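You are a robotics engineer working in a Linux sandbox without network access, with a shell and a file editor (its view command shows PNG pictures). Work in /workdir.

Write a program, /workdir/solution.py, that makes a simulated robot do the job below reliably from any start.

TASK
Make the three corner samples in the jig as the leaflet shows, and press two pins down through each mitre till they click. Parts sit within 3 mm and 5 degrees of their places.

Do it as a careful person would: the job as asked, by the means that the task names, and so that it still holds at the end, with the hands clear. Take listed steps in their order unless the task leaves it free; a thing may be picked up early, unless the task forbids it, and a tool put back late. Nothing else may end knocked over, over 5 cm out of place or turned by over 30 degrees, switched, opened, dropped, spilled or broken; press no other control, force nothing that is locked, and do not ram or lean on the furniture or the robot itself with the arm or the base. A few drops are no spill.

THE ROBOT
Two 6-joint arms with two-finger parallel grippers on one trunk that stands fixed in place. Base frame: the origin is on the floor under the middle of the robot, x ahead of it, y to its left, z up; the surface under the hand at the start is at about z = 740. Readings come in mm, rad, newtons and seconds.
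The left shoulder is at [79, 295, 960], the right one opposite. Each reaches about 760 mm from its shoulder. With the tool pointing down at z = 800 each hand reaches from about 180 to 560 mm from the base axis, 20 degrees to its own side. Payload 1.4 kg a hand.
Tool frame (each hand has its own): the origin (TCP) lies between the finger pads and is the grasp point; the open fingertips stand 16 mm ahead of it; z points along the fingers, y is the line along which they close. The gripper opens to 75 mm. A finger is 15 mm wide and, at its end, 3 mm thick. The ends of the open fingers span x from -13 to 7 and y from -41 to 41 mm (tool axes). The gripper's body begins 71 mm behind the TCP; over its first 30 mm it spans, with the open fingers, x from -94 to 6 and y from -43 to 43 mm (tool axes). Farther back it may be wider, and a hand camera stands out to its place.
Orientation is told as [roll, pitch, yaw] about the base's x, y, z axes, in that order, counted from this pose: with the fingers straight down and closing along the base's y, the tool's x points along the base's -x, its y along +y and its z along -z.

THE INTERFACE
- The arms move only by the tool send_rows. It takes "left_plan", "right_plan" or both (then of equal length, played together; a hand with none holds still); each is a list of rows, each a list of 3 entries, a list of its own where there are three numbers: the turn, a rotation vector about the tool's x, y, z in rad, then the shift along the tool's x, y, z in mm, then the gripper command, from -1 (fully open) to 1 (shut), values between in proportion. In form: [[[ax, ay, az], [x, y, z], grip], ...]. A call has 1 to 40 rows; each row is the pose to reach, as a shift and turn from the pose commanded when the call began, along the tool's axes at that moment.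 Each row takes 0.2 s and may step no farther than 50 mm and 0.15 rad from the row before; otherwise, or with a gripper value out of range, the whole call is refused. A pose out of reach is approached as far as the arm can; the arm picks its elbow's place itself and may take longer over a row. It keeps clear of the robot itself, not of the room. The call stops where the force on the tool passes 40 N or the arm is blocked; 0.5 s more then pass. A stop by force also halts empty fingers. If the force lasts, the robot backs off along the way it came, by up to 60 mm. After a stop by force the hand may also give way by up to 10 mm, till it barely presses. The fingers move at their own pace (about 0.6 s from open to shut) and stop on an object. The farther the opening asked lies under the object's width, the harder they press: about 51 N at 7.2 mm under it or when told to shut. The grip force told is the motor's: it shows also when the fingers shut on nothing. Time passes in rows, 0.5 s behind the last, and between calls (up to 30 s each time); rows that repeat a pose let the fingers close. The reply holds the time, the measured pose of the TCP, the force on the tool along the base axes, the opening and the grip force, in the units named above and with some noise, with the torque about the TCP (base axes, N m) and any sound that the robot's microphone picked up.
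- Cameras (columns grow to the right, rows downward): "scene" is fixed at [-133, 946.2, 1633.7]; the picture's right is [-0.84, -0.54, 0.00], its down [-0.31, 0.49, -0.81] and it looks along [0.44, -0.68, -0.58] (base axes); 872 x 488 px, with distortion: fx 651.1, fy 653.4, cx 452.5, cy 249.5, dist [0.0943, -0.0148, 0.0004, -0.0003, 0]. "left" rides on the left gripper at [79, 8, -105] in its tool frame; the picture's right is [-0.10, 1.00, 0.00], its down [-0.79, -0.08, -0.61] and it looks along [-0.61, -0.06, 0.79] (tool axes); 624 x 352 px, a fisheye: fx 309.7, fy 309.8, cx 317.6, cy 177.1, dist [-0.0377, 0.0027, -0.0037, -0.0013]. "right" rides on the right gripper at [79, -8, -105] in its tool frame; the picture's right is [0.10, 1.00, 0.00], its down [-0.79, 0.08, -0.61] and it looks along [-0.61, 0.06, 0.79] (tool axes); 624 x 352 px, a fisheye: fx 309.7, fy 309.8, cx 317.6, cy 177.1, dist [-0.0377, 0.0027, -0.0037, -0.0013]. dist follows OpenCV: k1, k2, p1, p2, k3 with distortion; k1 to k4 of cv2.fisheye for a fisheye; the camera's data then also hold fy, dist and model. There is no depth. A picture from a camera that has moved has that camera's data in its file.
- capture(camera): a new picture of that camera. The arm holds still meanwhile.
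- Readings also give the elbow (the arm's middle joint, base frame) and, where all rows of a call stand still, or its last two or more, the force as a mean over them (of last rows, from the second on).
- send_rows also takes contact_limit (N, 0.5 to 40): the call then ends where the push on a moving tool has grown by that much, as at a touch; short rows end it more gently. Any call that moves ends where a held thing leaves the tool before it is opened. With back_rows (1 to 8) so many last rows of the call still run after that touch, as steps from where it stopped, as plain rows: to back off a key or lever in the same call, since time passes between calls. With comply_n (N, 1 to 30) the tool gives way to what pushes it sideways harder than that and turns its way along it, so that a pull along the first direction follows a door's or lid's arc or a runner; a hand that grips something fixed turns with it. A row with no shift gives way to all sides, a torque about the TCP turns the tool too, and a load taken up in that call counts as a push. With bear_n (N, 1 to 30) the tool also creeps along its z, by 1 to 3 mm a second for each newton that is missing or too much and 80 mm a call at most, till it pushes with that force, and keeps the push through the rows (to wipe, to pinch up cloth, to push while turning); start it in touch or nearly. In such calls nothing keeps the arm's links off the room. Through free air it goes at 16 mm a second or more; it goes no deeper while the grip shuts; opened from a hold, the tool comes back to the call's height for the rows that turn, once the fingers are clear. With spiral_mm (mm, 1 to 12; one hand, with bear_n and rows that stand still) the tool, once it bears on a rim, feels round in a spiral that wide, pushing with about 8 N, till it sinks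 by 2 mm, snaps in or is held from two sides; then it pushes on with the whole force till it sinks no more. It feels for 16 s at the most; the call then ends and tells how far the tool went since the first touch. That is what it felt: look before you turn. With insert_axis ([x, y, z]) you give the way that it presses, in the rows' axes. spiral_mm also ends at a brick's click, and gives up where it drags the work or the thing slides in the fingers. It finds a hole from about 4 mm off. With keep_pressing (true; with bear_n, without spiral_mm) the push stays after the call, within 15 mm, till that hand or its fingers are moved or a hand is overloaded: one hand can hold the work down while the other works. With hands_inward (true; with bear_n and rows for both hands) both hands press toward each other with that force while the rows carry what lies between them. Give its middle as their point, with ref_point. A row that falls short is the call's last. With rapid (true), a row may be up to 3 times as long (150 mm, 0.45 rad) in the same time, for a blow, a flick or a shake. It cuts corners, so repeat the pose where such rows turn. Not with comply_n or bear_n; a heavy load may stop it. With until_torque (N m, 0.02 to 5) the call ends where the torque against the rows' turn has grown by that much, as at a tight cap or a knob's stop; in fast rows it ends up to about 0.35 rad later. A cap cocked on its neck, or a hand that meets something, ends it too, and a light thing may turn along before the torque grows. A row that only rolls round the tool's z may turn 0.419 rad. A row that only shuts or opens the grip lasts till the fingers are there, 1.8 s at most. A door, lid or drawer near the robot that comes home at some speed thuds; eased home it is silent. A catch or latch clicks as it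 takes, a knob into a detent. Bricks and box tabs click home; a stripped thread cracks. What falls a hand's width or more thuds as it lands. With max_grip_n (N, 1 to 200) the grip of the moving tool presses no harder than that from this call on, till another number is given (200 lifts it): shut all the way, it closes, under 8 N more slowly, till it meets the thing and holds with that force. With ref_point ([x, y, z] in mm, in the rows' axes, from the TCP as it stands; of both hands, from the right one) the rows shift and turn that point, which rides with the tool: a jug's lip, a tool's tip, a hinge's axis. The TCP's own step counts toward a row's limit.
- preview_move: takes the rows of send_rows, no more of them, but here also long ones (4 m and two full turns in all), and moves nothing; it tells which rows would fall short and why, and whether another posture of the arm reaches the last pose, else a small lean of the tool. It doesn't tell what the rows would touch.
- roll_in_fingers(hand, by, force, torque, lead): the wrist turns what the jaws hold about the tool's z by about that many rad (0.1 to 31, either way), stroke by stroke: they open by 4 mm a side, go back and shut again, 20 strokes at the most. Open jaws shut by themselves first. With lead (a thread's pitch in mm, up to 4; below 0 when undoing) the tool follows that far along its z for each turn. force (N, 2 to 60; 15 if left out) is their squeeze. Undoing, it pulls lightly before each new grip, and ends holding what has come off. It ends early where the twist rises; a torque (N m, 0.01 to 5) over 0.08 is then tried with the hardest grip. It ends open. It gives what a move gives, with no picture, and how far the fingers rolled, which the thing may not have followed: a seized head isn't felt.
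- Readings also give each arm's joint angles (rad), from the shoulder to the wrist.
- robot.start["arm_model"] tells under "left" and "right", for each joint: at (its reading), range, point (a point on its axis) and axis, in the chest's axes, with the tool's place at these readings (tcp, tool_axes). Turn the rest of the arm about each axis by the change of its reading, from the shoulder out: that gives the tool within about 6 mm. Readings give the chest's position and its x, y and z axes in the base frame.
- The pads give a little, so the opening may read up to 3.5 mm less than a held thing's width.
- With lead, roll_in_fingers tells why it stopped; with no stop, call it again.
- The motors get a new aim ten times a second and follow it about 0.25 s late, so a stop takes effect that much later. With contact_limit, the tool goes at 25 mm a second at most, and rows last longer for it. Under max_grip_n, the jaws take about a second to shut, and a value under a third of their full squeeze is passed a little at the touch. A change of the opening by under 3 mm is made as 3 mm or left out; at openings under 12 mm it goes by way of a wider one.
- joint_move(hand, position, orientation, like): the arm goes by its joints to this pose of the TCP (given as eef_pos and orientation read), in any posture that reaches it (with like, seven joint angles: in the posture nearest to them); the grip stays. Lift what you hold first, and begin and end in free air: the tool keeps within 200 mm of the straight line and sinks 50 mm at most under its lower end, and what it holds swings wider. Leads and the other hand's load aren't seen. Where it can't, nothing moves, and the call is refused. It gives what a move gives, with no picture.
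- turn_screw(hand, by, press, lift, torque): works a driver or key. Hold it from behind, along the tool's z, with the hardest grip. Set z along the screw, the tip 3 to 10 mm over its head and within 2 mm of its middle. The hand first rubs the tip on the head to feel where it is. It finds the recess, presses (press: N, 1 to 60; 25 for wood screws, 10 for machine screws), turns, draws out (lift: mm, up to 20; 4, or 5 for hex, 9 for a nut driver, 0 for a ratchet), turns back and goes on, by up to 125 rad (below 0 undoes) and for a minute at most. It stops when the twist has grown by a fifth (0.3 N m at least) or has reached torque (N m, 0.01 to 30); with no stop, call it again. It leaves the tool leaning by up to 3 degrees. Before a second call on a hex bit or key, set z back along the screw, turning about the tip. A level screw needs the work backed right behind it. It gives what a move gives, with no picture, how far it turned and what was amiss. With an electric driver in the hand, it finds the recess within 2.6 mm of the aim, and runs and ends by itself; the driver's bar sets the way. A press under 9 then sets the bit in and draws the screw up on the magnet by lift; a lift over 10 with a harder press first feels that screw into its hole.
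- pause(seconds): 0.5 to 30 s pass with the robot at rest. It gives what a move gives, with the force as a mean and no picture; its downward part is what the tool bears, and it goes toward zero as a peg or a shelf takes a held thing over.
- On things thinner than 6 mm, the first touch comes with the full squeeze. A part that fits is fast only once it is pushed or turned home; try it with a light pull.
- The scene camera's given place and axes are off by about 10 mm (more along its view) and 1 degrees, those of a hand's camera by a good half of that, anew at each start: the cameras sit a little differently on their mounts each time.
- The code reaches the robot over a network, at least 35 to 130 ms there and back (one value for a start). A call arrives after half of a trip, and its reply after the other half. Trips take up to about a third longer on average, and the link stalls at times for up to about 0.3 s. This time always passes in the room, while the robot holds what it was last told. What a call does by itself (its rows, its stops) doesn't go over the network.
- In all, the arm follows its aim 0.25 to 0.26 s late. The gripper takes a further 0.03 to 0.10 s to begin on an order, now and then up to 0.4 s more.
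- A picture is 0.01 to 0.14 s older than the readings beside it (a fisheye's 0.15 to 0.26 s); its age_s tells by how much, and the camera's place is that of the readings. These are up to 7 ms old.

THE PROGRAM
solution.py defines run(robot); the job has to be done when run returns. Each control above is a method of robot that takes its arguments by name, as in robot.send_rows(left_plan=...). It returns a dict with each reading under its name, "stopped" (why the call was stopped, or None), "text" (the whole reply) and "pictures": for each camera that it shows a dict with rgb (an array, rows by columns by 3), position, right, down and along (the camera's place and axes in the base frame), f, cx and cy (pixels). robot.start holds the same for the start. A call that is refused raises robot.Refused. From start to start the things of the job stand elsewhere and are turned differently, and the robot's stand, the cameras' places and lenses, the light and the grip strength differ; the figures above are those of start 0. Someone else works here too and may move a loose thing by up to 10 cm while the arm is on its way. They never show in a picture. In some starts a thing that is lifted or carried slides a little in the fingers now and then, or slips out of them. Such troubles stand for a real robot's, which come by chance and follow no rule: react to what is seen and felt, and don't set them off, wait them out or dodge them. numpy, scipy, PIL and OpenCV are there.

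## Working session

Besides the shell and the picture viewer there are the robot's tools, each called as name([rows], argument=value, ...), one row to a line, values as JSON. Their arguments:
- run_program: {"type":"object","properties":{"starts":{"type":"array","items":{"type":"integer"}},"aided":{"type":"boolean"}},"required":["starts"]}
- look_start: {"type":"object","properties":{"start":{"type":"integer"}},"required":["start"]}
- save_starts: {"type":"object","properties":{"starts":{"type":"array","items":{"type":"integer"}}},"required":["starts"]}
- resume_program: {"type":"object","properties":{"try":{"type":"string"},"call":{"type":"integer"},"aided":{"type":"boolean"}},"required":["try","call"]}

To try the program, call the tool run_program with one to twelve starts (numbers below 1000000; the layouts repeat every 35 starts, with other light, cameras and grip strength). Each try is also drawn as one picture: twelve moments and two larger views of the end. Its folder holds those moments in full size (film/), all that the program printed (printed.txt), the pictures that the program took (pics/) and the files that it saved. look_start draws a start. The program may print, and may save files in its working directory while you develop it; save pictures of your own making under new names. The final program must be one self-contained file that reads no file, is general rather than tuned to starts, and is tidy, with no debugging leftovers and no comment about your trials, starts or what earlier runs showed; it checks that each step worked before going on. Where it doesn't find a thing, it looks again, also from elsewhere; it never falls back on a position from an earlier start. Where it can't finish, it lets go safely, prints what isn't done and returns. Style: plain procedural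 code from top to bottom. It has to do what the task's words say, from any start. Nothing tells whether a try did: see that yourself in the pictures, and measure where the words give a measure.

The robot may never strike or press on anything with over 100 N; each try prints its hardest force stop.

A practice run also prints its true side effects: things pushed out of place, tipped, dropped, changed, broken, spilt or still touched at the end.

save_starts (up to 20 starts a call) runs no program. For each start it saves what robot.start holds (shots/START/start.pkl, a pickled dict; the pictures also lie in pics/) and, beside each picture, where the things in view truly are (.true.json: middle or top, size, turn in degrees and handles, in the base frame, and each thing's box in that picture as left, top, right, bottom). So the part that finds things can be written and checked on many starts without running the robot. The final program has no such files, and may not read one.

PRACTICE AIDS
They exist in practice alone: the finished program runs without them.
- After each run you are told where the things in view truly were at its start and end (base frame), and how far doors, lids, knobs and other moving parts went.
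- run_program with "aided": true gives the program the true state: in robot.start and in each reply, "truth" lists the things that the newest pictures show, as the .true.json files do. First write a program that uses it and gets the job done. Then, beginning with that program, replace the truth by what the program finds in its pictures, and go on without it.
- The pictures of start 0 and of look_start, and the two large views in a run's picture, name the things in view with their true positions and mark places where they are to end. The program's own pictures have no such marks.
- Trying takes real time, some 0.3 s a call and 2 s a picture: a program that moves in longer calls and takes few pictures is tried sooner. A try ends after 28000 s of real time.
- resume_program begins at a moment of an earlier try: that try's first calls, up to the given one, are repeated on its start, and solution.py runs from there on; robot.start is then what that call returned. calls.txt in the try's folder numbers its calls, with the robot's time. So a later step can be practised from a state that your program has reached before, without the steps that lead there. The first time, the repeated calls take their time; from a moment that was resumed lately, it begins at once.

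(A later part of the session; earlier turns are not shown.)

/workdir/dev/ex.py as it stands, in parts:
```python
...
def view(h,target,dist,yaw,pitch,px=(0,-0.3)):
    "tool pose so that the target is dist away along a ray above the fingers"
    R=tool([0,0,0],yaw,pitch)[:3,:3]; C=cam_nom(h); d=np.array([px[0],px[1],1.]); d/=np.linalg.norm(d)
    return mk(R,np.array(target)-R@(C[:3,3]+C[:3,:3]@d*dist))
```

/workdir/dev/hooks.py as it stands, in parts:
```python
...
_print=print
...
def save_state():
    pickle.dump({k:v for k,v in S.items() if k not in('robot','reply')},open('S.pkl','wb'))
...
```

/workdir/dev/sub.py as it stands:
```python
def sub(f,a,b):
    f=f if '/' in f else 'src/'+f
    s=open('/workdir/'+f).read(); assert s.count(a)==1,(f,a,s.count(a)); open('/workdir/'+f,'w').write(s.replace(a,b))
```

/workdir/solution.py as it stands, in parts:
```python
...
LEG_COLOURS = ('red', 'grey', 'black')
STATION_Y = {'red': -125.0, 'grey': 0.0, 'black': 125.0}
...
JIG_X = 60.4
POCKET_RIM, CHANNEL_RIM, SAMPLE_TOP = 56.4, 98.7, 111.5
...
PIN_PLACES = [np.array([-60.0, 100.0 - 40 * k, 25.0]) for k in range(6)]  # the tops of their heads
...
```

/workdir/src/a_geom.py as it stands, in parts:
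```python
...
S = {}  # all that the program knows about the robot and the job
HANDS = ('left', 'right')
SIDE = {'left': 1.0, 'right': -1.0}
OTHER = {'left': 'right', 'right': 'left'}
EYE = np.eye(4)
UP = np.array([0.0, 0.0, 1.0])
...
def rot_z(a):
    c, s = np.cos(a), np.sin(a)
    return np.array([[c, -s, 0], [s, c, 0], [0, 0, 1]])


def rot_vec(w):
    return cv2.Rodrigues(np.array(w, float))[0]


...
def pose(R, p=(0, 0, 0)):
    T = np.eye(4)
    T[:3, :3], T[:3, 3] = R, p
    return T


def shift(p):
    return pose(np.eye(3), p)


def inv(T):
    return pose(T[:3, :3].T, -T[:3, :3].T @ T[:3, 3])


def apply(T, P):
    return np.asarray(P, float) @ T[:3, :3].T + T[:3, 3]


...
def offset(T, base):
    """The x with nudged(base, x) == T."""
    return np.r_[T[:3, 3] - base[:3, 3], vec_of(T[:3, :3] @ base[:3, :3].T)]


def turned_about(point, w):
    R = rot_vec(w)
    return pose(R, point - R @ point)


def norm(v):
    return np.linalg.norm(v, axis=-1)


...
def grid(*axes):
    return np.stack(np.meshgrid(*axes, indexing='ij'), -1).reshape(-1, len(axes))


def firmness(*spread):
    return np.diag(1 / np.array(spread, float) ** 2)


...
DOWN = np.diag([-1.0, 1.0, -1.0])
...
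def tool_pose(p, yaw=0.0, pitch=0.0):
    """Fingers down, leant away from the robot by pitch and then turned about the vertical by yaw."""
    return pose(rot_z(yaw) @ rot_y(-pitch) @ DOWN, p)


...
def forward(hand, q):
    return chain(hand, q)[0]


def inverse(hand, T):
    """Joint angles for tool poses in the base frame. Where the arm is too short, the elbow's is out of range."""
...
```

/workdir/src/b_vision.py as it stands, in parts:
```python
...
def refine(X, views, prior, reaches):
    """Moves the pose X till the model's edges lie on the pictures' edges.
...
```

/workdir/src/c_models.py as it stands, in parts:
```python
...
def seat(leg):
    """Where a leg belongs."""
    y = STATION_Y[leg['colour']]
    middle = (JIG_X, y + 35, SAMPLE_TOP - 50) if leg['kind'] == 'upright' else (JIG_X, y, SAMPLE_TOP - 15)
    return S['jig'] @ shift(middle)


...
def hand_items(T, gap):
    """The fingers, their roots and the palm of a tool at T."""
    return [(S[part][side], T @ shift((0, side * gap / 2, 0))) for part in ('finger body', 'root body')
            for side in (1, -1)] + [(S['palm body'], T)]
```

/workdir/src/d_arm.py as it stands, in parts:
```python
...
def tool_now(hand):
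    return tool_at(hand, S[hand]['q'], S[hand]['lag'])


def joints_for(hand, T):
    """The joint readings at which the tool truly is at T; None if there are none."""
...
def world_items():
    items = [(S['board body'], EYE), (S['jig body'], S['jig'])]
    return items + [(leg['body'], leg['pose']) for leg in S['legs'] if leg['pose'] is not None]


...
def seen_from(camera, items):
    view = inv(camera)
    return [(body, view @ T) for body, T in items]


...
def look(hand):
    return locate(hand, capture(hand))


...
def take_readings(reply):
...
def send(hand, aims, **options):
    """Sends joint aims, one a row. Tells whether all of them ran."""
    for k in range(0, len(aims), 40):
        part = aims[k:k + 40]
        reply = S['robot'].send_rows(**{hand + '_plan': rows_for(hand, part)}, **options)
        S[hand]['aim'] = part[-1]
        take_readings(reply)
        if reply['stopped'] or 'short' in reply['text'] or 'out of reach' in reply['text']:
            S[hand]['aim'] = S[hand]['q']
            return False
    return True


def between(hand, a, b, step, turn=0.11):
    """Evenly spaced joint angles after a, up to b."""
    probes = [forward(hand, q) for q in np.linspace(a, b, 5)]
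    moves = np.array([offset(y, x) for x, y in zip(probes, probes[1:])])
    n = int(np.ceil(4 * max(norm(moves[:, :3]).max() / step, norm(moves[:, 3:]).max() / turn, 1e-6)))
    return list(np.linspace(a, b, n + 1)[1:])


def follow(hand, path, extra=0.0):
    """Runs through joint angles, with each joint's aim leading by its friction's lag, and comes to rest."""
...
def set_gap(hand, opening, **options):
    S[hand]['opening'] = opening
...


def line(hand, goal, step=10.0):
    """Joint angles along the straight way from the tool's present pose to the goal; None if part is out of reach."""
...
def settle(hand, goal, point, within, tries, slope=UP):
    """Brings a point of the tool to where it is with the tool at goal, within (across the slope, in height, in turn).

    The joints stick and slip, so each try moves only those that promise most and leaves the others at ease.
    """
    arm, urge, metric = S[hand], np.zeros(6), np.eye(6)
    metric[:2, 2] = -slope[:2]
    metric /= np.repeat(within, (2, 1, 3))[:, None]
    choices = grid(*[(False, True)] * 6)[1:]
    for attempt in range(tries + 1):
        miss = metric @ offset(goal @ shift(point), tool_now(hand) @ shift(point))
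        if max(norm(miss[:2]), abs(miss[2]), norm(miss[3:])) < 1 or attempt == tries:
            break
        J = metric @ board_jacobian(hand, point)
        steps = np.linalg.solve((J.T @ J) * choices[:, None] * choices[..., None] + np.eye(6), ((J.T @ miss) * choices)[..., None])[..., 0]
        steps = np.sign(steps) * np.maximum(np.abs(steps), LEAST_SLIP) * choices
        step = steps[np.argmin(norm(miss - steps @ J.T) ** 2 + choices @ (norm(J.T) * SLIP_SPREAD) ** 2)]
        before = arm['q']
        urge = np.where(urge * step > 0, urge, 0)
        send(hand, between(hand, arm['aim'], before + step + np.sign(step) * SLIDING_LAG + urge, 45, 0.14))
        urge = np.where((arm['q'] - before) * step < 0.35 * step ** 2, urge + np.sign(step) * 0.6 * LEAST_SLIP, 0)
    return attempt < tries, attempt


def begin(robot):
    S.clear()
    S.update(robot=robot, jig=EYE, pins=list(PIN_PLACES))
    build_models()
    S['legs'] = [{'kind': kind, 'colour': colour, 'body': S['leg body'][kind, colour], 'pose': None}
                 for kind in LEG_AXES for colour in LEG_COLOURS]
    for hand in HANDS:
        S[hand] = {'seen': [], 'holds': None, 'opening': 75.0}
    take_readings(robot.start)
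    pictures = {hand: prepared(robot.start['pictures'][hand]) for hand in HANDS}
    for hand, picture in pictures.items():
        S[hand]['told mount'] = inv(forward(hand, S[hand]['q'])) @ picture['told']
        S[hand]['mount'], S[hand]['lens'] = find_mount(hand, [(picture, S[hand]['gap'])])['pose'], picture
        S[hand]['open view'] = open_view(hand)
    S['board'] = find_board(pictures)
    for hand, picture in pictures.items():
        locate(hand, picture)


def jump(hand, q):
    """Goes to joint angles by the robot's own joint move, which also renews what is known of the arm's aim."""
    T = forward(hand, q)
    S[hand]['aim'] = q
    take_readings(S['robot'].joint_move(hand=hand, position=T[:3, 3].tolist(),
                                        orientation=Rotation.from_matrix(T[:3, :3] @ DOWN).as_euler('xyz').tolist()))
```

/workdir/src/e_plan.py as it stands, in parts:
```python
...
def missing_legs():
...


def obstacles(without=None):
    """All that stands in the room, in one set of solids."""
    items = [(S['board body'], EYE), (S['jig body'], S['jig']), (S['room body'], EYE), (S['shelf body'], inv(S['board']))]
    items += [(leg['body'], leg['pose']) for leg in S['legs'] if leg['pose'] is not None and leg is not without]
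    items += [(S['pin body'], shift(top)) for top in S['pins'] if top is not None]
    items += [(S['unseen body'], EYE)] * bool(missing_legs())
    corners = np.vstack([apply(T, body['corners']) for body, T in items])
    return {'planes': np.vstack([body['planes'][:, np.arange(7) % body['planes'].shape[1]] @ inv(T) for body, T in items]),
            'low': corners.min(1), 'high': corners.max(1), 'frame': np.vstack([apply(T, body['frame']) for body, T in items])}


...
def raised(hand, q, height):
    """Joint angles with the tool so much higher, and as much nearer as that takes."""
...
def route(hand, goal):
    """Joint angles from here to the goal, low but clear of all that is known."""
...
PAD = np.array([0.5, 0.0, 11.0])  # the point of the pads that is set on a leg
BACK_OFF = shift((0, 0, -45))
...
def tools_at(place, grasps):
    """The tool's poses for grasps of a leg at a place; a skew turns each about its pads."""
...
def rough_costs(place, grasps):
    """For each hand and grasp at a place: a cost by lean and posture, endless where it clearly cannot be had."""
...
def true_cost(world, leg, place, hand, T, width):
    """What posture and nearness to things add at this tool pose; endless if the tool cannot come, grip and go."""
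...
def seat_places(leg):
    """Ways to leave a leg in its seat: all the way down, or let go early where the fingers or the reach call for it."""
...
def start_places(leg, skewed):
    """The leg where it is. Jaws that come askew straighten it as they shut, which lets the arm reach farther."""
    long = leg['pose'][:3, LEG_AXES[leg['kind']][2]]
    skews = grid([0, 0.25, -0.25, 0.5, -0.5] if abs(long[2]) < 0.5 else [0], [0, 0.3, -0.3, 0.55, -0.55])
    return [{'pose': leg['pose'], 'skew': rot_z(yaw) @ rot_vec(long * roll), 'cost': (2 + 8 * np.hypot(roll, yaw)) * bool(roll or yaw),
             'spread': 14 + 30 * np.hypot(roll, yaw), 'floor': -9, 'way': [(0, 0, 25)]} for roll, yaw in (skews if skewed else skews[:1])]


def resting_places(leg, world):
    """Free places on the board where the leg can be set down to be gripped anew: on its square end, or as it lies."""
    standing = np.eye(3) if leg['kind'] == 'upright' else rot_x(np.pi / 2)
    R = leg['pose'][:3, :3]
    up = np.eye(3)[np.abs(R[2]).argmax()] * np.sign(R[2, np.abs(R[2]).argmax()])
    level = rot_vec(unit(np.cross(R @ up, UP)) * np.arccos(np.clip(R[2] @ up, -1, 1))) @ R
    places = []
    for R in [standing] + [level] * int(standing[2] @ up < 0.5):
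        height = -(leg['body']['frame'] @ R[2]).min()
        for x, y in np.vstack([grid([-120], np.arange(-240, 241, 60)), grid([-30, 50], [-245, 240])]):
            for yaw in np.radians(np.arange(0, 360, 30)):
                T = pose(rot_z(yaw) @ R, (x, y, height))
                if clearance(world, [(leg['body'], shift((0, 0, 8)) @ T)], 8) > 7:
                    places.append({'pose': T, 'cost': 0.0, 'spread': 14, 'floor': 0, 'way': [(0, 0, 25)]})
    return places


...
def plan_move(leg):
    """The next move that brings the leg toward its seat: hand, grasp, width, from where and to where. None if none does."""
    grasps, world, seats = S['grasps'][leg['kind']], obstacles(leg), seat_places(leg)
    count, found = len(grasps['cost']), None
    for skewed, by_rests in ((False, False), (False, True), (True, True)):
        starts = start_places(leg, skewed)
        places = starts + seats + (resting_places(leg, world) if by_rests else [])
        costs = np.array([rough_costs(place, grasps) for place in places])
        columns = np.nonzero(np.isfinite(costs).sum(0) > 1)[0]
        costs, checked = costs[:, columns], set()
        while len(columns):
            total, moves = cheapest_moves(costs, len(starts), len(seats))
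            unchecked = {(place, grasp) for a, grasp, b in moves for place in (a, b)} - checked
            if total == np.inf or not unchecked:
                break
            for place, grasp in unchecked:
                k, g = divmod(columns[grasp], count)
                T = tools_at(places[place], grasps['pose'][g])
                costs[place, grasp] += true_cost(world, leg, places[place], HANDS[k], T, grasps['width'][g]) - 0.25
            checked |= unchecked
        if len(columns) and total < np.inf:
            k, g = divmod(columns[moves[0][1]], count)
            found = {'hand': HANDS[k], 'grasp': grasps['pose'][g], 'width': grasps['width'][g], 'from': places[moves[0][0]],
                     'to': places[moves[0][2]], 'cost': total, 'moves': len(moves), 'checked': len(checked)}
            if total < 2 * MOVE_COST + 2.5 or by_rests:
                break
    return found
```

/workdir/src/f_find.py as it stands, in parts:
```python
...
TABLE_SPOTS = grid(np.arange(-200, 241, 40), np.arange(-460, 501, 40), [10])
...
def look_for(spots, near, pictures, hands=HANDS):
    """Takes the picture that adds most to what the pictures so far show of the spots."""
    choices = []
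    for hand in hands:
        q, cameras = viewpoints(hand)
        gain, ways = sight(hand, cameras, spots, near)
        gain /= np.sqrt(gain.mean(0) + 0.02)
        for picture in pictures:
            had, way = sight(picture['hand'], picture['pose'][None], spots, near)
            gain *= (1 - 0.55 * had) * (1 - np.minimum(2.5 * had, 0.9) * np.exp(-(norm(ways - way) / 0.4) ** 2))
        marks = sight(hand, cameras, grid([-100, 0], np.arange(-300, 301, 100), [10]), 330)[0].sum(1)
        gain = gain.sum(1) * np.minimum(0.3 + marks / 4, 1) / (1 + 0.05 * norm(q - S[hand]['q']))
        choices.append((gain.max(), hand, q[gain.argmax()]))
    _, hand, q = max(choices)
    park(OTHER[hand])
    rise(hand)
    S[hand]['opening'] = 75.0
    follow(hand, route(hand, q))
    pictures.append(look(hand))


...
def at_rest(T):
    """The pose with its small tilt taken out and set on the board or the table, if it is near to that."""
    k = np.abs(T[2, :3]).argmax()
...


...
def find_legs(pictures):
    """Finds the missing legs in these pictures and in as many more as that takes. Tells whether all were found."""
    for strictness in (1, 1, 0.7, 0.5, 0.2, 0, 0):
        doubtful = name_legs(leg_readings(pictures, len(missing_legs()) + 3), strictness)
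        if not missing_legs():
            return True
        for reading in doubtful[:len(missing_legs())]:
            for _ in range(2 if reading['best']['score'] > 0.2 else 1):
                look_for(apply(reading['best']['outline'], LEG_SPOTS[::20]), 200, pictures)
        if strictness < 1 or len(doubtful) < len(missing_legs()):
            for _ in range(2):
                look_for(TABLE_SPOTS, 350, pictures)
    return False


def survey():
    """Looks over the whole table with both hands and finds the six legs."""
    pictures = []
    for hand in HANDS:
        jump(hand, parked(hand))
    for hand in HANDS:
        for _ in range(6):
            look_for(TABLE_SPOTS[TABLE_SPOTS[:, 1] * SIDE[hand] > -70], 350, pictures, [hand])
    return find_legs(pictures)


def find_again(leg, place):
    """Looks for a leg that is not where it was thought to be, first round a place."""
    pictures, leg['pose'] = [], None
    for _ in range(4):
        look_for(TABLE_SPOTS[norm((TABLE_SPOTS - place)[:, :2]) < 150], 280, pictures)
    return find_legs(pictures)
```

```bash
cd /workdir && cat > src/g_legs.py <<'EOF'


# ---------------------------------------------------------------- getting about

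def travel(hand, q):
    """Goes to joint angles on a way that is clear of things. After a stop, the arm first regains its bearings."""
    arm = S[hand]
    if arm['stopped']:
        follow(hand, between(hand, arm['q'], raised(hand, arm['q'], 60), 20))
        jump(hand, arm['q'])
    return follow(hand, route(hand, q))


def move_to(hand, T):
    q = joints_for(hand, T)
    return q is not None and travel(hand, q)


def slide_to(hand, T, step=10.0):
    path = line(hand, T, step)
    return path is not None and follow(hand, path)


def rise(hand):
    """Takes the hand up over the highest leg, while one is sought and might stand anywhere."""
    low = 150 - tool_now(hand)[2, 3]
    if low > 15 and S['seeking']:
        follow(hand, between(hand, S[hand]['q'], raised(hand, S[hand]['q'], low), 20))


def parked(hand):
    return inverse(hand, tool_pose((250, 430 * SIDE[hand], 1020), 0.5 * SIDE[hand]))


def park(hand):
    if np.abs(parked(hand) - S[hand]['q']).max() > 0.1:
        rise(hand)
        travel(hand, parked(hand))


# ---------------------------------------------------------------- handling the legs

def fit_leg(leg, T, pictures, spread, reaches):
    """Refines a leg's pose T in located pictures; spread is its doubt along and about the board's axes."""
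    others = [item for item in world_items() if item[0] is not leg['body']]
    backdrops = [seen_from(picture['pose'], others) + picture['own'] for picture in pictures]
    axes = np.kron(np.eye(2), T[:3, :3])

    def views(X):
        return [(picture, seen_from(picture['pose'], [(leg['body'], X)]) + backdrop, (0,))
                for picture, backdrop in zip(pictures, backdrops)]

    return refine(T, views, axes.T @ firmness(*spread) @ axes, reaches)


def fit_grasp(hand, picture, grasp):
    """Refines the held leg's pose in the tool's frame."""
    arm = S[hand]
    backdrop = seen_from(picture['pose'], world_items()) + seen_from(arm['mount'], hand_items(EYE, arm['gap']))
    axes = np.kron(np.eye(2), grasp[:3, :3])

    def views(X):
        return [(picture, seen_from(arm['mount'], [(arm['holds']['body'], X)]) + backdrop, (0,))]

    return refine(grasp, views, axes.T @ firmness(2, 0.4, 2, 0.01, 0.04, 0.01) @ axes, (10, 5, 3))


def still_held(hand):
    """Tells whether the leg is still in the fingers, and measures how it sits there: it may have slid."""
    arm = S[hand]
    if arm['gap'] < 10:
        note('  LOST', arm['gap'], extra())
        arm['holds']['last seen'], arm['holds'] = tool_now(hand)[:3, 3], None
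        return False
    picture = look(hand)
    fit = fit_grasp(hand, picture, arm['grasp'])
    if fit['score'] < 0.85 * arm['grasp score'] or norm(offset(fit['pose'], arm['grasp']) / np.repeat([2.5, 0.05], 3)) > 1:
        slid = [fit_grasp(hand, picture, shift((x, 0, z)) @ turned_about(PAD, (0, turn, 0)) @ arm['grasp'])
                for x, z, turn in grid([-8, 0, 8], [-4, 5], [-0.2, 0, 0.2])]
        note('  slid?', '%.2f' % fit['score'], '%.2f' % max(other['score'] for other in slid))
        fit = max([fit] + slid, key=lambda other: other['score'] + 0.06 * (other is fit))
    note('  grasp', DEV['n'], '%.2f %d' % (fit['score'], fit['due']), mm(offset(fit['pose'], arm['grasp'])))
    if fit['score'] > 0.3:
        arm['grasp'], arm['grasp score'] = fit['pose'], fit['score']
    return True


def between_pads(grasp):
    """A leg's pose in the tool's frame, once the pads have squared and centred it."""
    k = np.abs(grasp[1, :3]).argmax()
    grasp = turned_about(PAD, np.cross(grasp[:3, k] * np.sign(grasp[1, k]), (0, 1, 0))) @ grasp
    return shift((0, -grasp[1, 3], 0)) @ grasp


def back_off(hand):
    T = tool_now(hand)
    return slide_to(hand, T @ BACK_OFF) or slide_to(hand, T @ shift((0, 0, -25)))


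def pick(leg, move, fresh):
    """Grips a leg and lifts it. If it isn't there, its pose is forgotten; a fresh pose outweighs a poor close view."""
    hand, arm = move['hand'], S[move['hand']]
    arm['opening'], leg['last seen'] = move['width'] + move['from']['spread'], leg['pose'][:3, 3]
    T = tools_at(move['from'], move['grasp'])
    move_to(hand, T @ BACK_OFF)
    for _ in range(2):
        fit = fit_leg(leg, leg['pose'], [look(hand)], (3, 3, 0.3, 0.01, 0.01, 0.08), (12, 6, 3))
        note('  leg', DEV['n'], '%.2f %d' % (fit['score'], fit['due']), mm(offset(fit['pose'], leg['pose'])))
        if fit['score'] > 0.3:
            leg['pose'] = fit['pose']
        elif not fresh:
            slide_to(hand, T @ BACK_OFF)
            leg['pose'] = None
            return False
        T = tools_at(dict(move['from'], pose=leg['pose']), move['grasp'])
        slide_to(hand, T @ shift((0, 0, -14)))
    slide_to(hand, T)
    settle(hand, T, PAD, (1.5, 1.2, 0.03), 6)
    grasp, leg['pose'] = inv(tool_now(hand)) @ leg['pose'], None
    set_gap(hand, 0.0)
    note('  gap', arm['gap'], mm(offset(tool_now(hand), T)))
    if abs(arm['gap'] - move['width'] + 1) > 3.5:
        set_gap(hand, move['width'] + move['from']['spread'])
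        back_off(hand)
        return False
    arm.update({'holds': leg, 'grasp': between_pads(grasp), 'grasp score': 0.4, 'width': move['width']})
    slide_to(hand, shift(move['from']['way'][0]) @ T)
    return still_held(hand)


def carry_to(hand, T):
    return slide_to(hand, T @ inv(S[hand]['grasp']))


def lower(hand, place):
    """Lowers the held leg to its place from just above. Tells whether it got there."""
    arm, top = S[hand], place['way'][0][2] - 4
    above = shift((0, 1, top)) @ place['pose']
    carry_to(hand, above)
    foot = apply(arm['grasp'], (0, 0, -45 * (arm['holds']['kind'] == 'upright')))
    settle(hand, above @ inv(arm['grasp']), foot, (0.8 if 'seat' in place else 3, 1.5, 0.015), 8)
    note('  above', mm(offset(tool_now(hand) @ arm['grasp'], above)))
    for height in [top - 13] * (top > 25) + [-1.5]:
        carry_to(hand, shift(height * UP) @ place['pose'])
        note('  down', height, mm(offset(tool_now(hand) @ arm['grasp'], place['pose'])), arm['force'])
        if (tool_now(hand) @ arm['grasp'])[2, 3] - place['pose'][2, 3] > height + 6:
            return False
    return True


def sits(leg, picture):
    """Tells whether the leg is seen all the way down in its seat. If it is seen near there, that becomes its pose."""
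    free = fit_leg(leg, leg['pose'], [picture], (3, 3, 3, 0.05, 0.05, 0.05), (12, 6, 3))
    fits = [fit_leg(leg, shift(lift * UP) @ seat(leg), [picture], (0.4, 0.6, 2, 0.015, 0.01, 0.008), (8, 5, 3)) for lift in (0, 8, 16, 26)]
    best = max(fits + [free], key=lambda fit: fit['score'] + 0.08 * (fit is fits[0]))
    miss = offset(best['pose'], seat(leg))
    note('  sits', DEV['n'], np.array([fit['score'] for fit in fits + [free]]), mm(miss))
    leg['seated'] = best['score'] > 0.25 and norm(miss[:3]) < 3 and norm(miss[3:]) < 0.05
    leg['pose'] = seat(leg) if leg['seated'] else best['pose'] if best['score'] > 0.3 else None
    return leg['seated']


def put(hand, place):
    """Sets the held leg down at a place or, where that cannot be done, at a resting place."""
    arm, leg = S[hand], S[hand]['holds']
    for attempt in range(5):
        place = destination(hand, place if attempt < 3 else None)
        if place is None:
            break
        for k, step in enumerate(place['way'][::-1]):
            (slide_to if k else move_to)(hand, shift(step) @ place['pose'] @ inv(arm['grasp']))
            if not still_held(hand):
                return
        reached = lower(hand, place)
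        if not still_held(hand):
            return
        if reached:
            break
        carry_to(hand, shift(place['way'][0]) @ place['pose'])
    leg['pose'] = tool_now(hand) @ arm['grasp']
    leg['last seen'], arm['holds'] = leg['pose'][:3, 3], None
    set_gap(hand, arm['width'] + (place['spread'] if place else 14))
    back_off(hand)
    if place and 'seat' in place:
        sits(leg, look(hand))
    else:
        fit = fit_leg(leg, leg['pose'], [look(hand)], (3, 3, 3, 0.05, 0.05, 0.05), (12, 6, 3))
        note('  rests', DEV['n'], '%.2f %d' % (fit['score'], fit['due']), mm(offset(fit['pose'], leg['pose'])))
        leg['pose'] = at_rest(fit['pose']) if fit['score'] > 0.3 else None


def seat_leg(leg):
    """Brings a leg to its seat, by as many moves as that takes."""
    for _ in range(8):
        fresh = leg['pose'] is None
        if fresh:
            find_again(leg)
        move = None if leg['pose'] is None else plan_move(leg)
        note(leg['kind'], leg['colour'], 't %.0f' % S['reply']['clock'], move and describe(leg, move))
        if move is None:
            return
        park(OTHER[move['hand']])
        if pick(leg, move, fresh):
            put(move['hand'], move['to'])
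        if leg['seated']:
            return
EOF
python - <<'EOF'
exec(open('/workdir/dev/sub.py').read())
sub('d_arm.py',"""            S[hand]['aim'] = S[hand]['q']
            return False""","""            note('  STOP', hand, reply['stopped'], extra(), tool_now(hand)[:3, 3])
            S[hand].update(aim=S[hand]['q'], stopped=True)
            return False""")
sub('d_arm.py',"""    S.update(robot=robot, jig=EYE, pins=list(PIN_PLACES))""","""    S.update(robot=robot, jig=EYE, pins=list(PIN_PLACES), seeking=True, pinned=[])""")
sub('d_arm.py',"""'body': S['leg body'][kind, colour], 'pose': None}
                 for kind in LEG_AXES for colour in LEG_COLOURS]""","""'body': S['leg body'][kind, colour], 'pose': None, 'seated': False,
                  'last seen': None} for kind in LEG_AXES for colour in LEG_COLOURS]
    S['holes'] = {(colour, k): np.array([JIG_X, STATION_Y[colour] + y, SAMPLE_TOP])
                  for k, y in enumerate(HOLES_Y) for colour in LEG_COLOURS}""")
sub('d_arm.py',"""'holds': None, 'opening': 75.0}""","""'holds': None, 'opening': 75.0, 'stopped': False}""")
sub('d_arm.py',"""    T = forward(hand, q)
    S[hand]['aim'] = q
    take_readings(S['robot'].joint_move(hand=hand, position=T[:3, 3].tolist(),
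                                        orientation=Rotation.from_matrix(T[:3, :3] @ DOWN).as_euler('xyz').tolist()))""",
"""    T = forward(hand, q)
    try:
        reply = S['robot'].joint_move(hand=hand, position=T[:3, 3].tolist(),
                                      orientation=Rotation.from_matrix(T[:3, :3] @ DOWN).as_euler('xyz').tolist())
    except S['robot'].Refused as reason:
        note('  REFUSED', reason)
        return
    S[hand].update(aim=q, stopped=bool(reply['stopped']))
    take_readings(reply)""")
sub('d_arm.py',"""    return attempt < tries, attempt
""","")
sub('d_arm.py',"""    for attempt in range(tries + 1):
        miss = metric""","""    for _ in range(tries):
        miss = metric""")
sub('d_arm.py',""" < 1 or attempt == tries:""",""" < 1:""")
sub('e_plan.py',"""* bool(missing_legs())""","""* S['seeking']""")
sub('e_plan.py',"""    return [{'pose': leg['pose'], 'skew': rot_z(yaw) @ rot_vec(long * roll), 'cost': (2 + 8 * np.hypot(roll, yaw)) * bool(roll or yaw),
             'spread': 14 + 30 * np.hypot(roll, yaw), 'floor': -9, 'way': [(0, 0, 25)]} for roll, yaw in (skews if skewed else skews[:1])]""",
"""    lift = 50 if leg['kind'] == 'upright' and norm((leg['pose'] - seat(leg))[:2, 3]) < 10 else 25
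    return [{'pose': leg['pose'], 'skew': rot_z(yaw) @ rot_vec(long * roll), 'cost': (2 + 8 * np.hypot(roll, yaw)) * bool(roll or yaw),
             'spread': 14 + 30 * np.hypot(roll, yaw), 'floor': -9, 'way': [(0, 0, lift)]} for roll, yaw in (skews if skewed else skews[:1])]""")
sub('e_plan.py',"""def resting_places(leg, world):""","""def resting_places(leg, world, R):""")
sub('e_plan.py',"""    R = leg['pose'][:3, :3]
    up =""","""    up =""")
sub('e_plan.py',"""resting_places(leg, world) if""","""resting_places(leg, world, leg['pose'][:3, :3]) if""")
open('/workdir/src/e_plan.py','a').write('''

def destination(hand, wanted):
    """The wanted place if the leg, as it now sits in the fingers, can be put there; else the best other one, if any."""
    arm, leg, world = S[hand], S[hand]['holds'], obstacles()
    grasp = {'pose': inv(arm['grasp'])[None], 'width': np.array([arm['width']]), 'cost': np.zeros(1)}

    def cost(place):
        return true_cost(world, leg, place, hand, place['pose'] @ grasp['pose'][0], arm['width'])

    if wanted and cost(wanted) < np.inf:
        return wanted
    note('  other destination')
    places = seat_places(leg) * bool(wanted and 'seat' in wanted)
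    places += [dict(place, cost=20.0) for place in resting_places(leg, world, (tool_now(hand) @ arm['grasp'])[:3, :3])]
    rough = [rough_costs(place, grasp)[HANDS.index(hand)] for place in places]
    return next((places[k] for k in np.argsort(rough) if rough[k] < np.inf and cost(places[k]) < np.inf), None)
''')
sub('f_find.py',"""    follow(hand, route(hand, q))""","""    travel(hand, q)""")
sub('f_find.py','''    """Finds the missing legs in these pictures and in as many more as that takes. Tells whether all were found."""''','''    """Finds the missing legs in these pictures and in as many more as that takes."""''')
sub('f_find.py',"""        if not missing_legs():
            return True
""","""        note(' found', strictness, DEV['n'], 'missing', [(leg['kind'], leg['colour']) for leg in missing_legs()])
        if not missing_legs():
            break
""")
sub('f_find.py',"""                look_for(TABLE_SPOTS, 350, pictures)
    return False
""","""                look_for(TABLE_SPOTS, 350, pictures)
    S['seeking'] = False
""")
sub('f_find.py',"""350, pictures, [hand])
    return find_legs(pictures)""","""350, pictures, [hand])
    find_legs(pictures)""")
sub('f_find.py','''def find_again(leg, place):
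    """Looks for a leg that is not where it was thought to be, first round a place."""
    pictures, leg['pose'] = [], None
    for _ in range(4):
        look_for(TABLE_SPOTS[norm((TABLE_SPOTS - place)[:, :2]) < 150], 280, pictures)
    return find_legs(pictures)''','''def find_again(leg):
    """Looks for a missing leg, first round the place where it was last seen."""
    pictures, spots, S['seeking'] = [], TABLE_SPOTS, True
    if leg['last seen'] is not None:
        spots = spots[np.argsort(norm((spots - leg['last seen'])[:, :2]))[:45]]
    for _ in range(4):
        look_for(spots, 280, pictures)
    find_legs(pictures)''')
EOF
cat >> dev/hooks.py <<'EOF'
note=print
def mm(x): return np.round(x*[1,1,1,1e3,1e3,1e3],1)
def describe(leg,m):
    T=tools_at(m['from'],m['grasp']); G=tools_at(m['to'],m['grasp'])
    return '%s n%d c%.1f w%.0f skew%.1f from %s %s to %s %s %s'%(m['hand'],m['moves'],m['cost'],m['width'],m['from']['cost'],T[:3,3].round(),T[:3,2],G[:3,3].round(),G[:3,2],'seat%.1f'%m['to']['cost'] if 'seat' in m['to'] else 'rest')
EOF
cat >> dev/off.py <<'EOF'
DEV=dict(n=0); note=lambda *a,**k: None
def extra(): return ''
def mm(x): return np.round(x*[1,1,1,1e3,1e3,1e3],1)
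EOF
cat > exp/e10.py <<'EOF'
def run(robot):
    DEV['v']=0; begin(robot); survey()
    note([(l['kind'][0],l['colour'],l['pose'] is not None and l['pose'][:3,3].round()) for l in S['legs']])
    for leg in S['legs']: seat_leg(leg)
    for h in HANDS: park(h)
    save_state(); _print('seated',[int(l['seated']) for l in S['legs']],'t',S['reply']['clock'])
EOF
python build.py exp/e10.py; ls pics | head
```

```text
(no output)
```

run_program(starts=[105,106,108,109,110,111], aided=true)

```text
start 105: the program ran to its end; ended at 2017 s after 1107 calls; force stops 0; side effects: none; picture: runs/022_start105/film.png
truly, at the start (base frame, mm): upright sample leg middle [332.0, 398.0, 799.0], turned -60.0 degrees; lying sample leg middle [460.0, -175.0, 764.0], turned 11.0 degrees; upright sample leg middle [382.0, 197.0, 799.0], turned -26.0 degrees; lying sample leg middle [555.0, -337.0, 764.0], turned 20.0 degrees; upright sample leg middle [633.0, 329.0, 799.0], turned -51.0 degrees; lying sample leg middle [343.0, -95.0, 764.0], turned -7.0 degrees; corner sample job board middle [480.0, 68.0, 757.0], turned -90.0 degrees; pinning jig middle [540.0, 68.0, 798.0], turned -90.0 degrees
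truly, at the end (base frame, mm): upright sample leg middle [359.0, 129.0, 799.0], turned 150.0 degrees; lying sample leg middle [539.0, 194.0, 852.0], turned -90.0 degrees; upright sample leg middle [541.0, 104.0, 811.0], turned -90.0 degrees; lying sample leg middle [542.0, 69.0, 846.0], turned -90.0 degrees; upright sample leg middle [541.0, -21.0, 811.0], turned -90.0 degrees; lying sample leg middle [448.0, 308.0, 799.0], turned 174.0 degrees; corner pin middle [421.0, 168.0, 761.0], turned -90.0 degrees; corner pin middle [421.0, 128.0, 761.0], turned -90.0 degrees; keepsake button middle [333.0, 588.0, 750.0], turned -90.0 degrees; peg holder middle [333.0, 648.0, 744.0], turned -90.0 degrees; keepsake plate middle [333.0, 688.0, 750.0], turned -90.0 degrees
seated [1, 0, 0, 0, 1, 0] t 2016.6

start 106: the program ran to its end; ended at 937 s after 525 calls; force stops 0; side effects: none; picture: runs/022_start106/film.png
truly, at the start (base frame, mm): upright sample leg middle [329.0, 112.0, 799.0], turned -96.0 degrees; lying sample leg middle [360.0, -345.0, 764.0], turned 41.0 degrees; upright sample leg middle [682.0, 76.0, 784.0], turned 89.0 degrees; lying sample leg middle [322.0, 25.0, 764.0], turned 73.0 degrees; upright sample leg middle [385.0, -86.0, 799.0], turned -22.0 degrees; lying sample leg middle [386.0, -244.0, 764.0], turned -41.0 degrees; corner sample job board middle [480.0, -82.0, 757.0], turned -90.0 degrees; pinning jig middle [540.0, -82.0, 798.0], turned -90.0 degrees; keepsake button middle [333.0, 438.0, 750.0], turned -90.0 degrees; peg holder middle [333.0, 498.0, 744.0], turned -90.0 degrees
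truly, at the end (base frame, mm): upright sample leg middle [539.0, 77.0, 811.0], turned -89.0 degrees; lying sample leg middle [540.0, 42.0, 846.0], turned -90.0 degrees; upright sample leg middle [682.0, 76.0, 784.0], turned 89.0 degrees; lying sample leg middle [540.0, -83.0, 846.0], turned -90.0 degrees; upright sample leg middle [540.0, -173.0, 811.0], turned -90.0 degrees; lying sample leg middle [540.0, -208.0, 846.0], turned -90.0 degrees; peg holder middle [333.0, 498.0, 744.0], turned -90.0 degrees
seated [1, 0, 1, 1, 1, 1] t 937.4

start 108: the program ran to its end; ended at 1969 s after 926 calls; force stops 0; side effects: none; picture: runs/022_start108/film.png
truly, at the start (base frame, mm): upright sample leg middle [438.0, 243.0, 799.0], turned 161.0 degrees; lying sample leg middle [399.0, -464.0, 764.0], turned 98.0 degrees; upright sample leg middle [680.0, 213.0, 799.0], turned -102.0 degrees; lying sample leg middle [376.0, -330.0, 764.0], turned -33.0 degrees; upright sample leg middle [562.0, 206.0, 799.0], turned 130.0 degrees; lying sample leg middle [527.0, -373.0, 764.0], turned 148.0 degrees; corner sample job board middle [530.0, -132.0, 757.0], turned -90.0 degrees; pinning jig middle [590.0, -132.0, 798.0], turned -90.0 degrees; keepsake button middle [383.0, 388.0, 750.0], turned -90.0 degrees
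truly, at the end (base frame, mm): upright sample leg middle [503.0, 119.0, 764.0], turned -6.0 degrees; lying sample leg middle [405.0, -470.0, 758.0], turned 88.0 degrees; upright sample leg middle [413.0, -311.0, 799.0], turned -91.0 degrees; lying sample leg middle [564.0, -173.0, 776.0], turned -91.0 degrees; upright sample leg middle [592.0, -223.0, 811.0], turned -90.0 degrees; lying sample leg middle [591.0, -259.0, 850.0], turned -90.0 degrees; keepsake button middle [383.0, 388.0, 750.0], turned -90.0 degrees; keepsake plate middle [383.0, 488.0, 750.0], turned -90.0 degrees; peg holder middle [383.0, 448.0, 744.0], turned -90.0 degrees
seated [1, 0, 0, 0, 0, 0] t 1969.0

start 109: the program ran to its end; ended at 1382 s after 815 calls; force stops 0; side effects: none; picture: runs/022_start109/film.png
truly, at the start (base frame, mm): upright sample leg middle [690.0, 340.0, 799.0], turned -32.0 degrees; lying sample leg middle [674.0, -303.0, 764.0], turned 57.0 degrees; upright sample leg middle [432.0, 244.0, 799.0], turned 105.0 degrees; lying sample leg middle [393.0, 124.0, 764.0], turned 49.0 degrees; upright sample leg middle [445.0, 485.0, 799.0], turned 111.0 degrees; lying sample leg middle [680.0, -184.0, 764.0], turned -98.0 degrees; corner sample job board middle [530.0, 68.0, 757.0], turned -90.0 degrees; pinning jig middle [590.0, 68.0, 798.0], turned -90.0 degrees; keepsake button middle [383.0, 588.0, 750.0], turned -90.0 degrees
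truly, at the end (base frame, mm): upright sample leg middle [589.0, 229.0, 811.0], turned -90.0 degrees; lying sample leg middle [588.0, 196.0, 852.0], turned -90.0 degrees; upright sample leg middle [582.0, 308.0, 799.0], turned -91.0 degrees; lying sample leg middle [589.0, 71.0, 850.0], turned -90.0 degrees; upright sample leg middle [590.0, -20.0, 811.0], turned -90.0 degrees; lying sample leg middle [588.0, -56.0, 850.0], turned -90.0 degrees; keepsake button middle [383.0, 588.0, 750.0], turned -90.0 degrees; peg holder middle [383.0, 648.0, 744.0], turned -90.0 degrees; keepsake plate middle [383.0, 688.0, 750.0], turned -90.0 degrees
seated [1, 0, 1, 0, 1, 0] t 1382.0

start 110: the program ran to its end; ended at 803 s after 670 calls; force stops 0; side effects: none; picture: runs/022_start110/film.png
truly, at the start (base frame, mm): upright sample leg middle [391.0, 330.0, 799.0], turned -85.0 degrees; lying sample leg middle [287.0, -26.0, 764.0], turned 120.0 degrees; upright sample leg middle [267.0, 296.0, 799.0], turned 176.0 degrees; lying sample leg middle [280.0, 125.0, 764.0], turned 142.0 degrees; upright sample leg middle [330.0, 487.0, 799.0], turned -54.0 degrees; lying sample leg middle [297.0, -124.0, 764.0], turned -6.0 degrees; corner sample job board middle [430.0, 68.0, 757.0], turned -90.0 degrees; pinning jig middle [490.0, 68.0, 798.0], turned -90.0 degrees; keepsake button middle [283.0, 588.0, 750.0], turned -90.0 degrees; peg holder middle [283.0, 648.0, 744.0], turned -90.0 degrees
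truly, at the end (base frame, mm): upright sample leg middle [490.0, 229.0, 811.0], turned -90.0 degrees; lying sample leg middle [489.0, 194.0, 846.0], turned -90.0 degrees; upright sample leg middle [490.0, 104.0, 811.0], turned -90.0 degrees; lying sample leg middle [490.0, 69.0, 846.0], turned -90.0 degrees; upright sample leg middle [478.0, 307.0, 799.0], turned 0.0 degrees; lying sample leg middle [489.0, -56.0, 846.0], turned -90.0 degrees; corner pin middle [370.0, 128.0, 761.0], turned -90.0 degrees; corner pin middle [370.0, 88.0, 761.0], turned -90.0 degrees; corner pin middle [370.0, 48.0, 761.0], turned -90.0 degrees; corner pin middle [370.0, 8.0, 761.0], turned -90.0 degrees; keepsake button middle [283.0, 588.0, 750.0], turned -90.0 degrees; peg holder middle [283.0, 648.0, 744.0], turned -90.0 degrees
seated [0, 1, 1, 1, 1, 1] t 803.1

start 111: the program ran to its end; ended at 1340 s after 501 calls; force stops 0; side effects: none; picture: runs/022_start111/film.png
truly, at the start (base frame, mm): upright sample leg middle [468.0, 328.0, 799.0], turned -123.0 degrees; lying sample leg middle [390.0, -160.0, 764.0], turned -5.0 degrees; upright sample leg middle [691.0, 377.0, 799.0], turned 160.0 degrees; lying sample leg middle [436.0, 47.0, 764.0], turned 88.0 degrees; upright sample leg middle [454.0, 403.0, 799.0], turned 126.0 degrees; lying sample leg middle [367.0, -81.0, 764.0], turned 50.0 degrees; corner sample job board middle [530.0, 18.0, 757.0], turned -90.0 degrees; pinning jig middle [590.0, 18.0, 798.0], turned -90.0 degrees
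truly, at the end (base frame, mm): upright sample leg middle [589.0, 178.0, 811.0], turned -90.0 degrees; lying sample leg middle [588.0, 143.0, 852.0], turned -90.0 degrees; upright sample leg middle [589.0, 53.0, 811.0], turned -90.0 degrees; lying sample leg middle [588.0, 17.0, 850.0], turned -90.0 degrees; upright sample leg middle [589.0, -72.0, 811.0], turned -90.0 degrees; lying sample leg middle [588.0, -107.0, 850.0], turned -90.0 degrees; keepsake button middle [383.0, 538.0, 750.0], turned -90.0 degrees; peg holder middle [383.0, 598.0, 744.0], turned -90.0 degrees; keepsake plate middle [383.0, 638.0, 750.0], turned -90.0 degrees
seated [1, 1, 1, 0, 0, 0] t 1340.4
```

```bash
cd /workdir; cut -c1-190 runs/022_start110/log.txt | head -150
```

```text
 found 1 14 missing []
[('u', 'red', array([-100.,  419.,   50.])), ('u', 'grey', array([-163.,  228.,   50.])), ('u', 'black', array([-38., 262.,  50.])), ('l', 'red', array([-133., -191.,   15.])), ('l', 'grey',
upright red t 62 left n1 c4.2 w18 skew0.0 from [-104.  424.   70.] [ 0.3  -0.4  -0.87] to [ 60. -83.  89.] [ 0.   -0.5  -0.87] seat0.2
  leg 15 0.76 60 [ -0.    0.2  -0.1  -3.3  -2.2 -19.5]
  leg 16 0.70 91 [  1.5   0.5  -0.2   5.1   2.4 118.3]
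  gap 17.3 [-0.3  0.3 -0.5 -1.1 -8.3 -0.4]
  grasp 17 0.70 99 [-0.5  0.2  0.4 -2.5  5.   4.5]
  grasp 18 0.62 97 [-0.1 -0.1  0.2 -0.5  2.3  5.1]
  slid? 0.27 0.28
  grasp 19 0.27 37 [ 0.7 -0.1 -0.5  2.7  2.9 -2.1]
  above [ 0.4 -0.5 -0.9  1.7  1.1  6.3]
  down 27 [ 0.2  0.7 26.4 -6.  -0.3 -4.8] [ 0.5 -0.6  0.3]
  down -1.5 [ 0.4  0.2  6.4 -8.  -1.5 -1.2] [ 1.1 -0.9  4.3]
  slid? 0.52 0.51
  grasp 20 0.52 9 [-0.5  0.   0.4  0.1  2.9  0.2]
  grasp 21 0.66 67 [ 0.2 -0.1  0.1 -1.7  6.7 -1.1]
  slid? 0.33 0.30
  grasp 22 0.33 28 [-0.5 -0.1  0.3  2.6 -2.1 -2.4]
  above [-0.1  0.1  1.4 -0.5 -0.8 -3.7]
  down 27 [-0.3 -1.1 28.3 -1.7  1.1  1.2] [ 0.6 -0.3  0.9]
  down -1.5 [ 0.9 -0.2  8.4 -6.  -4.  -0.4] [1.3 0.8 9.8]
  grasp 23 0.53 8 [-0.3  0.   0.2 -1.1 -1.5  1.2]
  grasp 24 0.62 93 [ 0.7 -0.  -0.3  0.4  8.3  2.1]
  slid? 0.35 0.36
  grasp 25 0.35 58 [ -1.2  -0.1   0.7   1.9 -11.7   0.8]
  above [-0.5  0.1  0.8 10.6 -5.7 -6.7]
  down 27 [ 0.1  0.1 35.8  0.1 -6.3  4.9] [1.8 0.  5.7]
  grasp 26 0.40 32 [ -0.8   0.    0.1  -2.  -11.3   1.1]
  other destination
  grasp 27 0.69 64 [ 1.6 -0.  -0.2 -0.5 37.4 -2.4]
  above [-1.6 -0.9 -1.3 -0.8  6.4 -1.4]
  down -1.5 [-0.   0.3 -1.  -1.2 -0.3  2.2] [-0.5 -0.1  1.5]
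  grasp 28 0.73 70 [ -0.3  -0.   -0.6   0.9 -26.   -0.3]
  rests 29 0.80 87 [ 2.4 -0.2 -0.4  1.8  8.3  5.3]
upright red t 154 left n1 c4.0 w18 skew0.0 from [ 45. 240.  70.] [ 0.5   0.   -0.87] to [ 60. -83.  89.] [ 0.   -0.5  -0.87] seat0.2
  leg 30 0.55 123 [ -2.6   0.   -0.3   2.   -2.9 -20.1]
  leg 31 0.69 134 [ 0.7 -0.   0.1 -2.5 -7.5 -2.4]
  gap 17.3 [-0.8  0.7 -0.7 -0.2 -0.6 -0.3]
  grasp 32 0.69 68 [-0.9  0.   1.2 -2.4 35.3 -1.3]
  grasp 33 0.64 95 [-0.2 -0.1  0.2  3.   4.6  5.2]
  slid? 0.35 0.39
  grasp 34 0.35 52 [-1.1 -0.1  0.7  2.2 -7.8  1.3]
  above [ 0.3  0.7 -0.3 -6.7  3.2 -0.3]
  down 27 [  0.4  -1.6  34.2 -12.3   1.7   5.6] [-0.9  0.4  4.5]
  grasp 35 0.43 31 [-1.   0.1  0.4 -1.1 -8.   1.2]
  grasp 36 0.58 92 [ 1.8 -0.  -0.5 -2.1 23.8  1.7]
  slid? 0.40 0.39
  grasp 37 0.40 35 [-0.6  0.1  0.4  0.8 -2.9  0.2]
  above [ 0.6 -0.4 -0.7 -3.1  6.9 16.4]
  down 27 [  0.1  -0.7  29.7 -10.    1.    3. ] [1.2 0.  1.2]
  down -1.5 [ -0.4  -2.   17.  -13.5  -5.4  -3.3] [-0.4  0.6  6.7]
  grasp 38 0.46 14 [-0.5  0.   0.2 -2.4 -4.5  1.7]
  grasp 39 0.66 63 [ 1.  -0.1 -0.5 -1.2 11.7 -1.1]
  slid? 0.38 0.38
  grasp 40 0.38 53 [-1.2 -0.   0.8  5.1 -6.  -1.1]
  above [-0.9  0.5 -3.3 -4.2 -1.8 -2.8]
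  down 27 [ -0.7  -2.3  33.5 -13.3  -5.7   1.2] [-0.4  0.9  4.9]
  grasp 41 0.48 28 [-0.5  0.   0.2 -2.8 -8.5  2.2]
  other destination
  grasp 42 0.75 89 [ 1.6 -0.  -0.7 -0.3 17.8 -1.8]
  above [-0.7 -1.6 -1.2  0.4  4.   1.1]
  down -1.5 [ 0.3 -0.5 -1.  -2.9 -0.5 -0.7] [-0.6 -0.3  3.2]
  grasp 43 0.72 67 [ -0.2   0.   -0.5  -0.6 -21.6   0.5]
  rests 44 0.75 87 [ 2.5 -0.2 -0.2  2.3  2.   2. ]
upright red t 219 left n1 c4.0 w18 skew0.0 from [ 46. 239.  70.] [ 0.5   0.   -0.87] to [ 60. -83.  89.] [ 0.   -0.5  -0.87] seat0.2
  leg 45 0.68 62 [-3.   0.5 -0.2  1.4 -4.1 11.4]
  leg 46 0.59 113 [  1.8  -0.4  -0.3   1.9  -5.2 -11.2]
  gap 17.3 [-0.2  0.1  0.  -0.1 -1.   0.8]
  grasp 47 0.73 99 [ 0.6 -0.2  0.7  6.3 39.3 -0.7]
  grasp 48 0.63 68 [-0.3  0.1  0.2 -5.7 10.5  2.4]
  slid? 0.33 0.32
  grasp 49 0.33 53 [ 0.3 -0.  -0.2  2.3 -4.1  0.2]
  above [-0.1  0.1 -1.1 -3.6 -3.4  8.5]
  down 27 [-0.6 -1.  33.3 -4.9 -3.7  3.3] [ 0.3 -0.4  0.6]
  grasp 50 0.38 35 [ -1.2   0.1   0.4  -4.2 -13.4   3.9]
  grasp 51 0.62 68 [ 1.  -0.1 -0.1 -0.2 14.5 -2.3]
  slid? 0.34 0.32
  grasp 52 0.34 57 [ -0.9  -0.    0.1   1.3 -16.4   3.5]
  above [ 0.7 -0.2 -0.8 -1.3 -1.  -1.2]
  down 27 [ 1.5 -1.2 34.4 -9.   1.5 11.2] [-0.3 -0.2  3.5]
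  grasp 53 0.38 45 [ -0.5   0.    0.3   1.1 -11.9   0.9]
  grasp 54 0.61 67 [ 1.4 -0.  -0.3 -0.5 31.4 -1. ]
  slid? 0.32 0.36
  grasp 55 0.32 39 [-0.3  0.  -0.2  0.3 -7.7  0. ]
  above [  0.3   0.3  -0.9  -0.9 -10.6   2.7]
  down 27 [-0.6 -0.4 30.4 -7.8 -0.   2. ] [-0.8  1.2  0. ]
  down -1.5 [ 0.5 -0.8 13.8 -9.9 -3.4  0.6] [ 0.9 -0.2  8.1]
  grasp 56 0.37 15 [ -0.6   0.2   0.4  -2.6 -10.5   3.3]
  other destination
  grasp 57 0.76 96 [ 0.7 -0.1  0.2  3.5 25.6 -3.6]
  above [-0.8  0.5 -1.2 -1.   2.7  1.4]
  down -1.5 [ 0.3 -1.7 -0.9 -0.8 -5.1 -1.1] [-0.8  0.3  1.5]
  grasp 58 0.69 53 [ -1.1  -0.   -0.1  -2.8 -32.9   1.4]
  rests 59 0.78 87 [ 2.2  1.1 -0.2 -1.3  5.5 -6. ]
upright red t 285 left n1 c4.0 w18 skew0.0 from [ 46. 240.  70.] [ 0.5  -0.   -0.87] to [ 60. -83.  89.] [ 0.   -0.5  -0.87] seat0.2
  leg 60 0.71 62 [-3.5  0.7 -0.2  1.7 -3.2 19.2]
  leg 61 0.54 117 [  0.6  -0.4  -0.3   2.7   2.9 -20.3]
  gap 17.0 [ 0.6  0.1 -0.1 -1.2 -9.  -4.1]
  grasp 62 0.73 97 [-0.7  0.   1.5 -0.6 30.2  5.8]
  grasp 63 0.69 67 [-0.2  0.   0.1 -3.7  8.1  0.4]
  slid? 0.44 0.43
  grasp 64 0.44 55 [ -0.7  -0.1   0.3   3.7 -12.5   0.7]
  above [ -2.1   0.4  -2.4 -12.2  -5.7   8.6]
  down 27 [-0.4 -1.6 34.4 -8.6 -7.2 -0.5] [-2.5  1.7  1.8]
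  slid? 0.35 0.39
  grasp 65 0.35 44 [ -0.8   0.    0.3  -0.4 -11.1   2.4]
  grasp 66 0.67 67 [ 1.4  0.1 -0.5 -1.9 24.9  0.2]
  slid? 0.30 0.35
  grasp 67 0.30 44 [-0.5 -0.1 -0.   2.4 -7.5  0.1]
  above [ 0.1  0.8 -1.8  2.3 -4.7  3.1]
  down 27 [-1.  -1.4 29.  -4.2 -2.7 -2.4] [-0.5 -0.7  1.2]
  down -1.5 [-0.3 -0.9 14.8 -9.4 -9.5 -6. ] [ 1.9 -0.3  8.8]
  slid? 0.39 0.49
  grasp 68 0.49 4 [-7.5 -0.   5.6 -0.7 -6.8  0.5]
  other destination
  slid? 0.61 0.67
  grasp 69 0.67 65 [ 7.4 -0.  -5.4  0.2 15.5 -1.2]
  slid? 0.35 0.40
  grasp 70 0.35 44 [ 0.  -0.  -0.2  1.8 -9.1  0.2]
  above [-0.5 -0.7 -0.5 -0.2 -8.  -1.9]
  down 19 [-1.7 -0.8 21.2 -6.  -2.  -1. ] [0.5 0.3 0.4]
  down -1.5 [-0.9 -0.8  7.3 -9.2 -7.3 -1.1] [0.4 0.2 4. ]
  grasp 71 0.39 15 [ -0.9   0.3   0.3  -3.  -10.8   4.6]
  other destination
  grasp 72 0.75 93 [ 0.6 -0.2  0.4  4.5 28.8 -5.7]
  above [-0.3 -0.6 -1.2  1.5 -4.6  1.6]
  down -1.5 [-1.9 -0.1 -0.9  0.6  1.  -1. ] [-0.8  0.1  2.2]
  grasp 73 0.67 50 [ -0.7  -0.   -0.2  -3.2 -27.3   1.6]
  rests 74 0.79 86 [ 2.4 -0.3 -0.3 -3.2  7.7  3.5]
upright red t 361 left n1 c4.0 w18 skew0.0 from [ 44. 240.  70.] [ 0.5   0.   -0.87] to [ 60. -83.  89.] [ 0.   -0.5  -0.87] seat0.2
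  leg 75 0.70 94 [-2.8  1.4 -0.3  2.7  1.  89.5]
  leg 76 0.70 87 [  0.4  -0.4  -0.1  -0.3   3.  -21.5]
  gap 17.3 [ 0.1 -0.7 -0.5  1.8  0.5  0.3]
  grasp 77 0.72 98 [-0.4  0.   1.   1.1 17.8  3.5]
  grasp 78 0.64 97 [-0.2 -0.   0.1 -2.2  3.1  4.7]
  slid? 0.32 0.36
  grasp 79 0.32 53 [ -1.2  -0.1   0.5   3.6 -13.4   1.1]
  above [ 0.3 -0.2 -0.7 -2.7 -0.9 -2. ]
  down 27 [ 0.2  1.1 35.9 -4.2  3.7  6.8] [0.2 1.3 6.9]
  grasp 80 0.34 34 [-0.9  0.   0.5 -1.3 -6.2  0.7]
  grasp 81 0.64 66 [ 1.9  0.1 -0.8 -3.1 25.6  2.2]
  slid? 0.40 0.42
  grasp 82 0.40 35 [-1.  -0.   0.6  1.6 -6.3 -1.5]
  above [-1.5  0.8 -3.  -4.8 -7.9 -1.5]
  down 27 [ -0.6  -1.2  29.2 -10.   -0.2   1.9] [-0.8  1.8  0. ]
  down -1.5 [ -0.8  -1.7  13.6 -10.1  -3.5  -5.1] [0.5 0.7 5.4]
  grasp 83 0.43 14 [ -0.9   0.2   0.4  -3.5 -11.4   3.7]
  grasp 84 0.65 65 [ 1.8 -0.1 -0.8  0.6 20.4 -2.9]
  slid? 0.38 0.34
  grasp 85 0.38 37 [ -1.7   0.    1.   -0.5 -11.8  -0.1]
```

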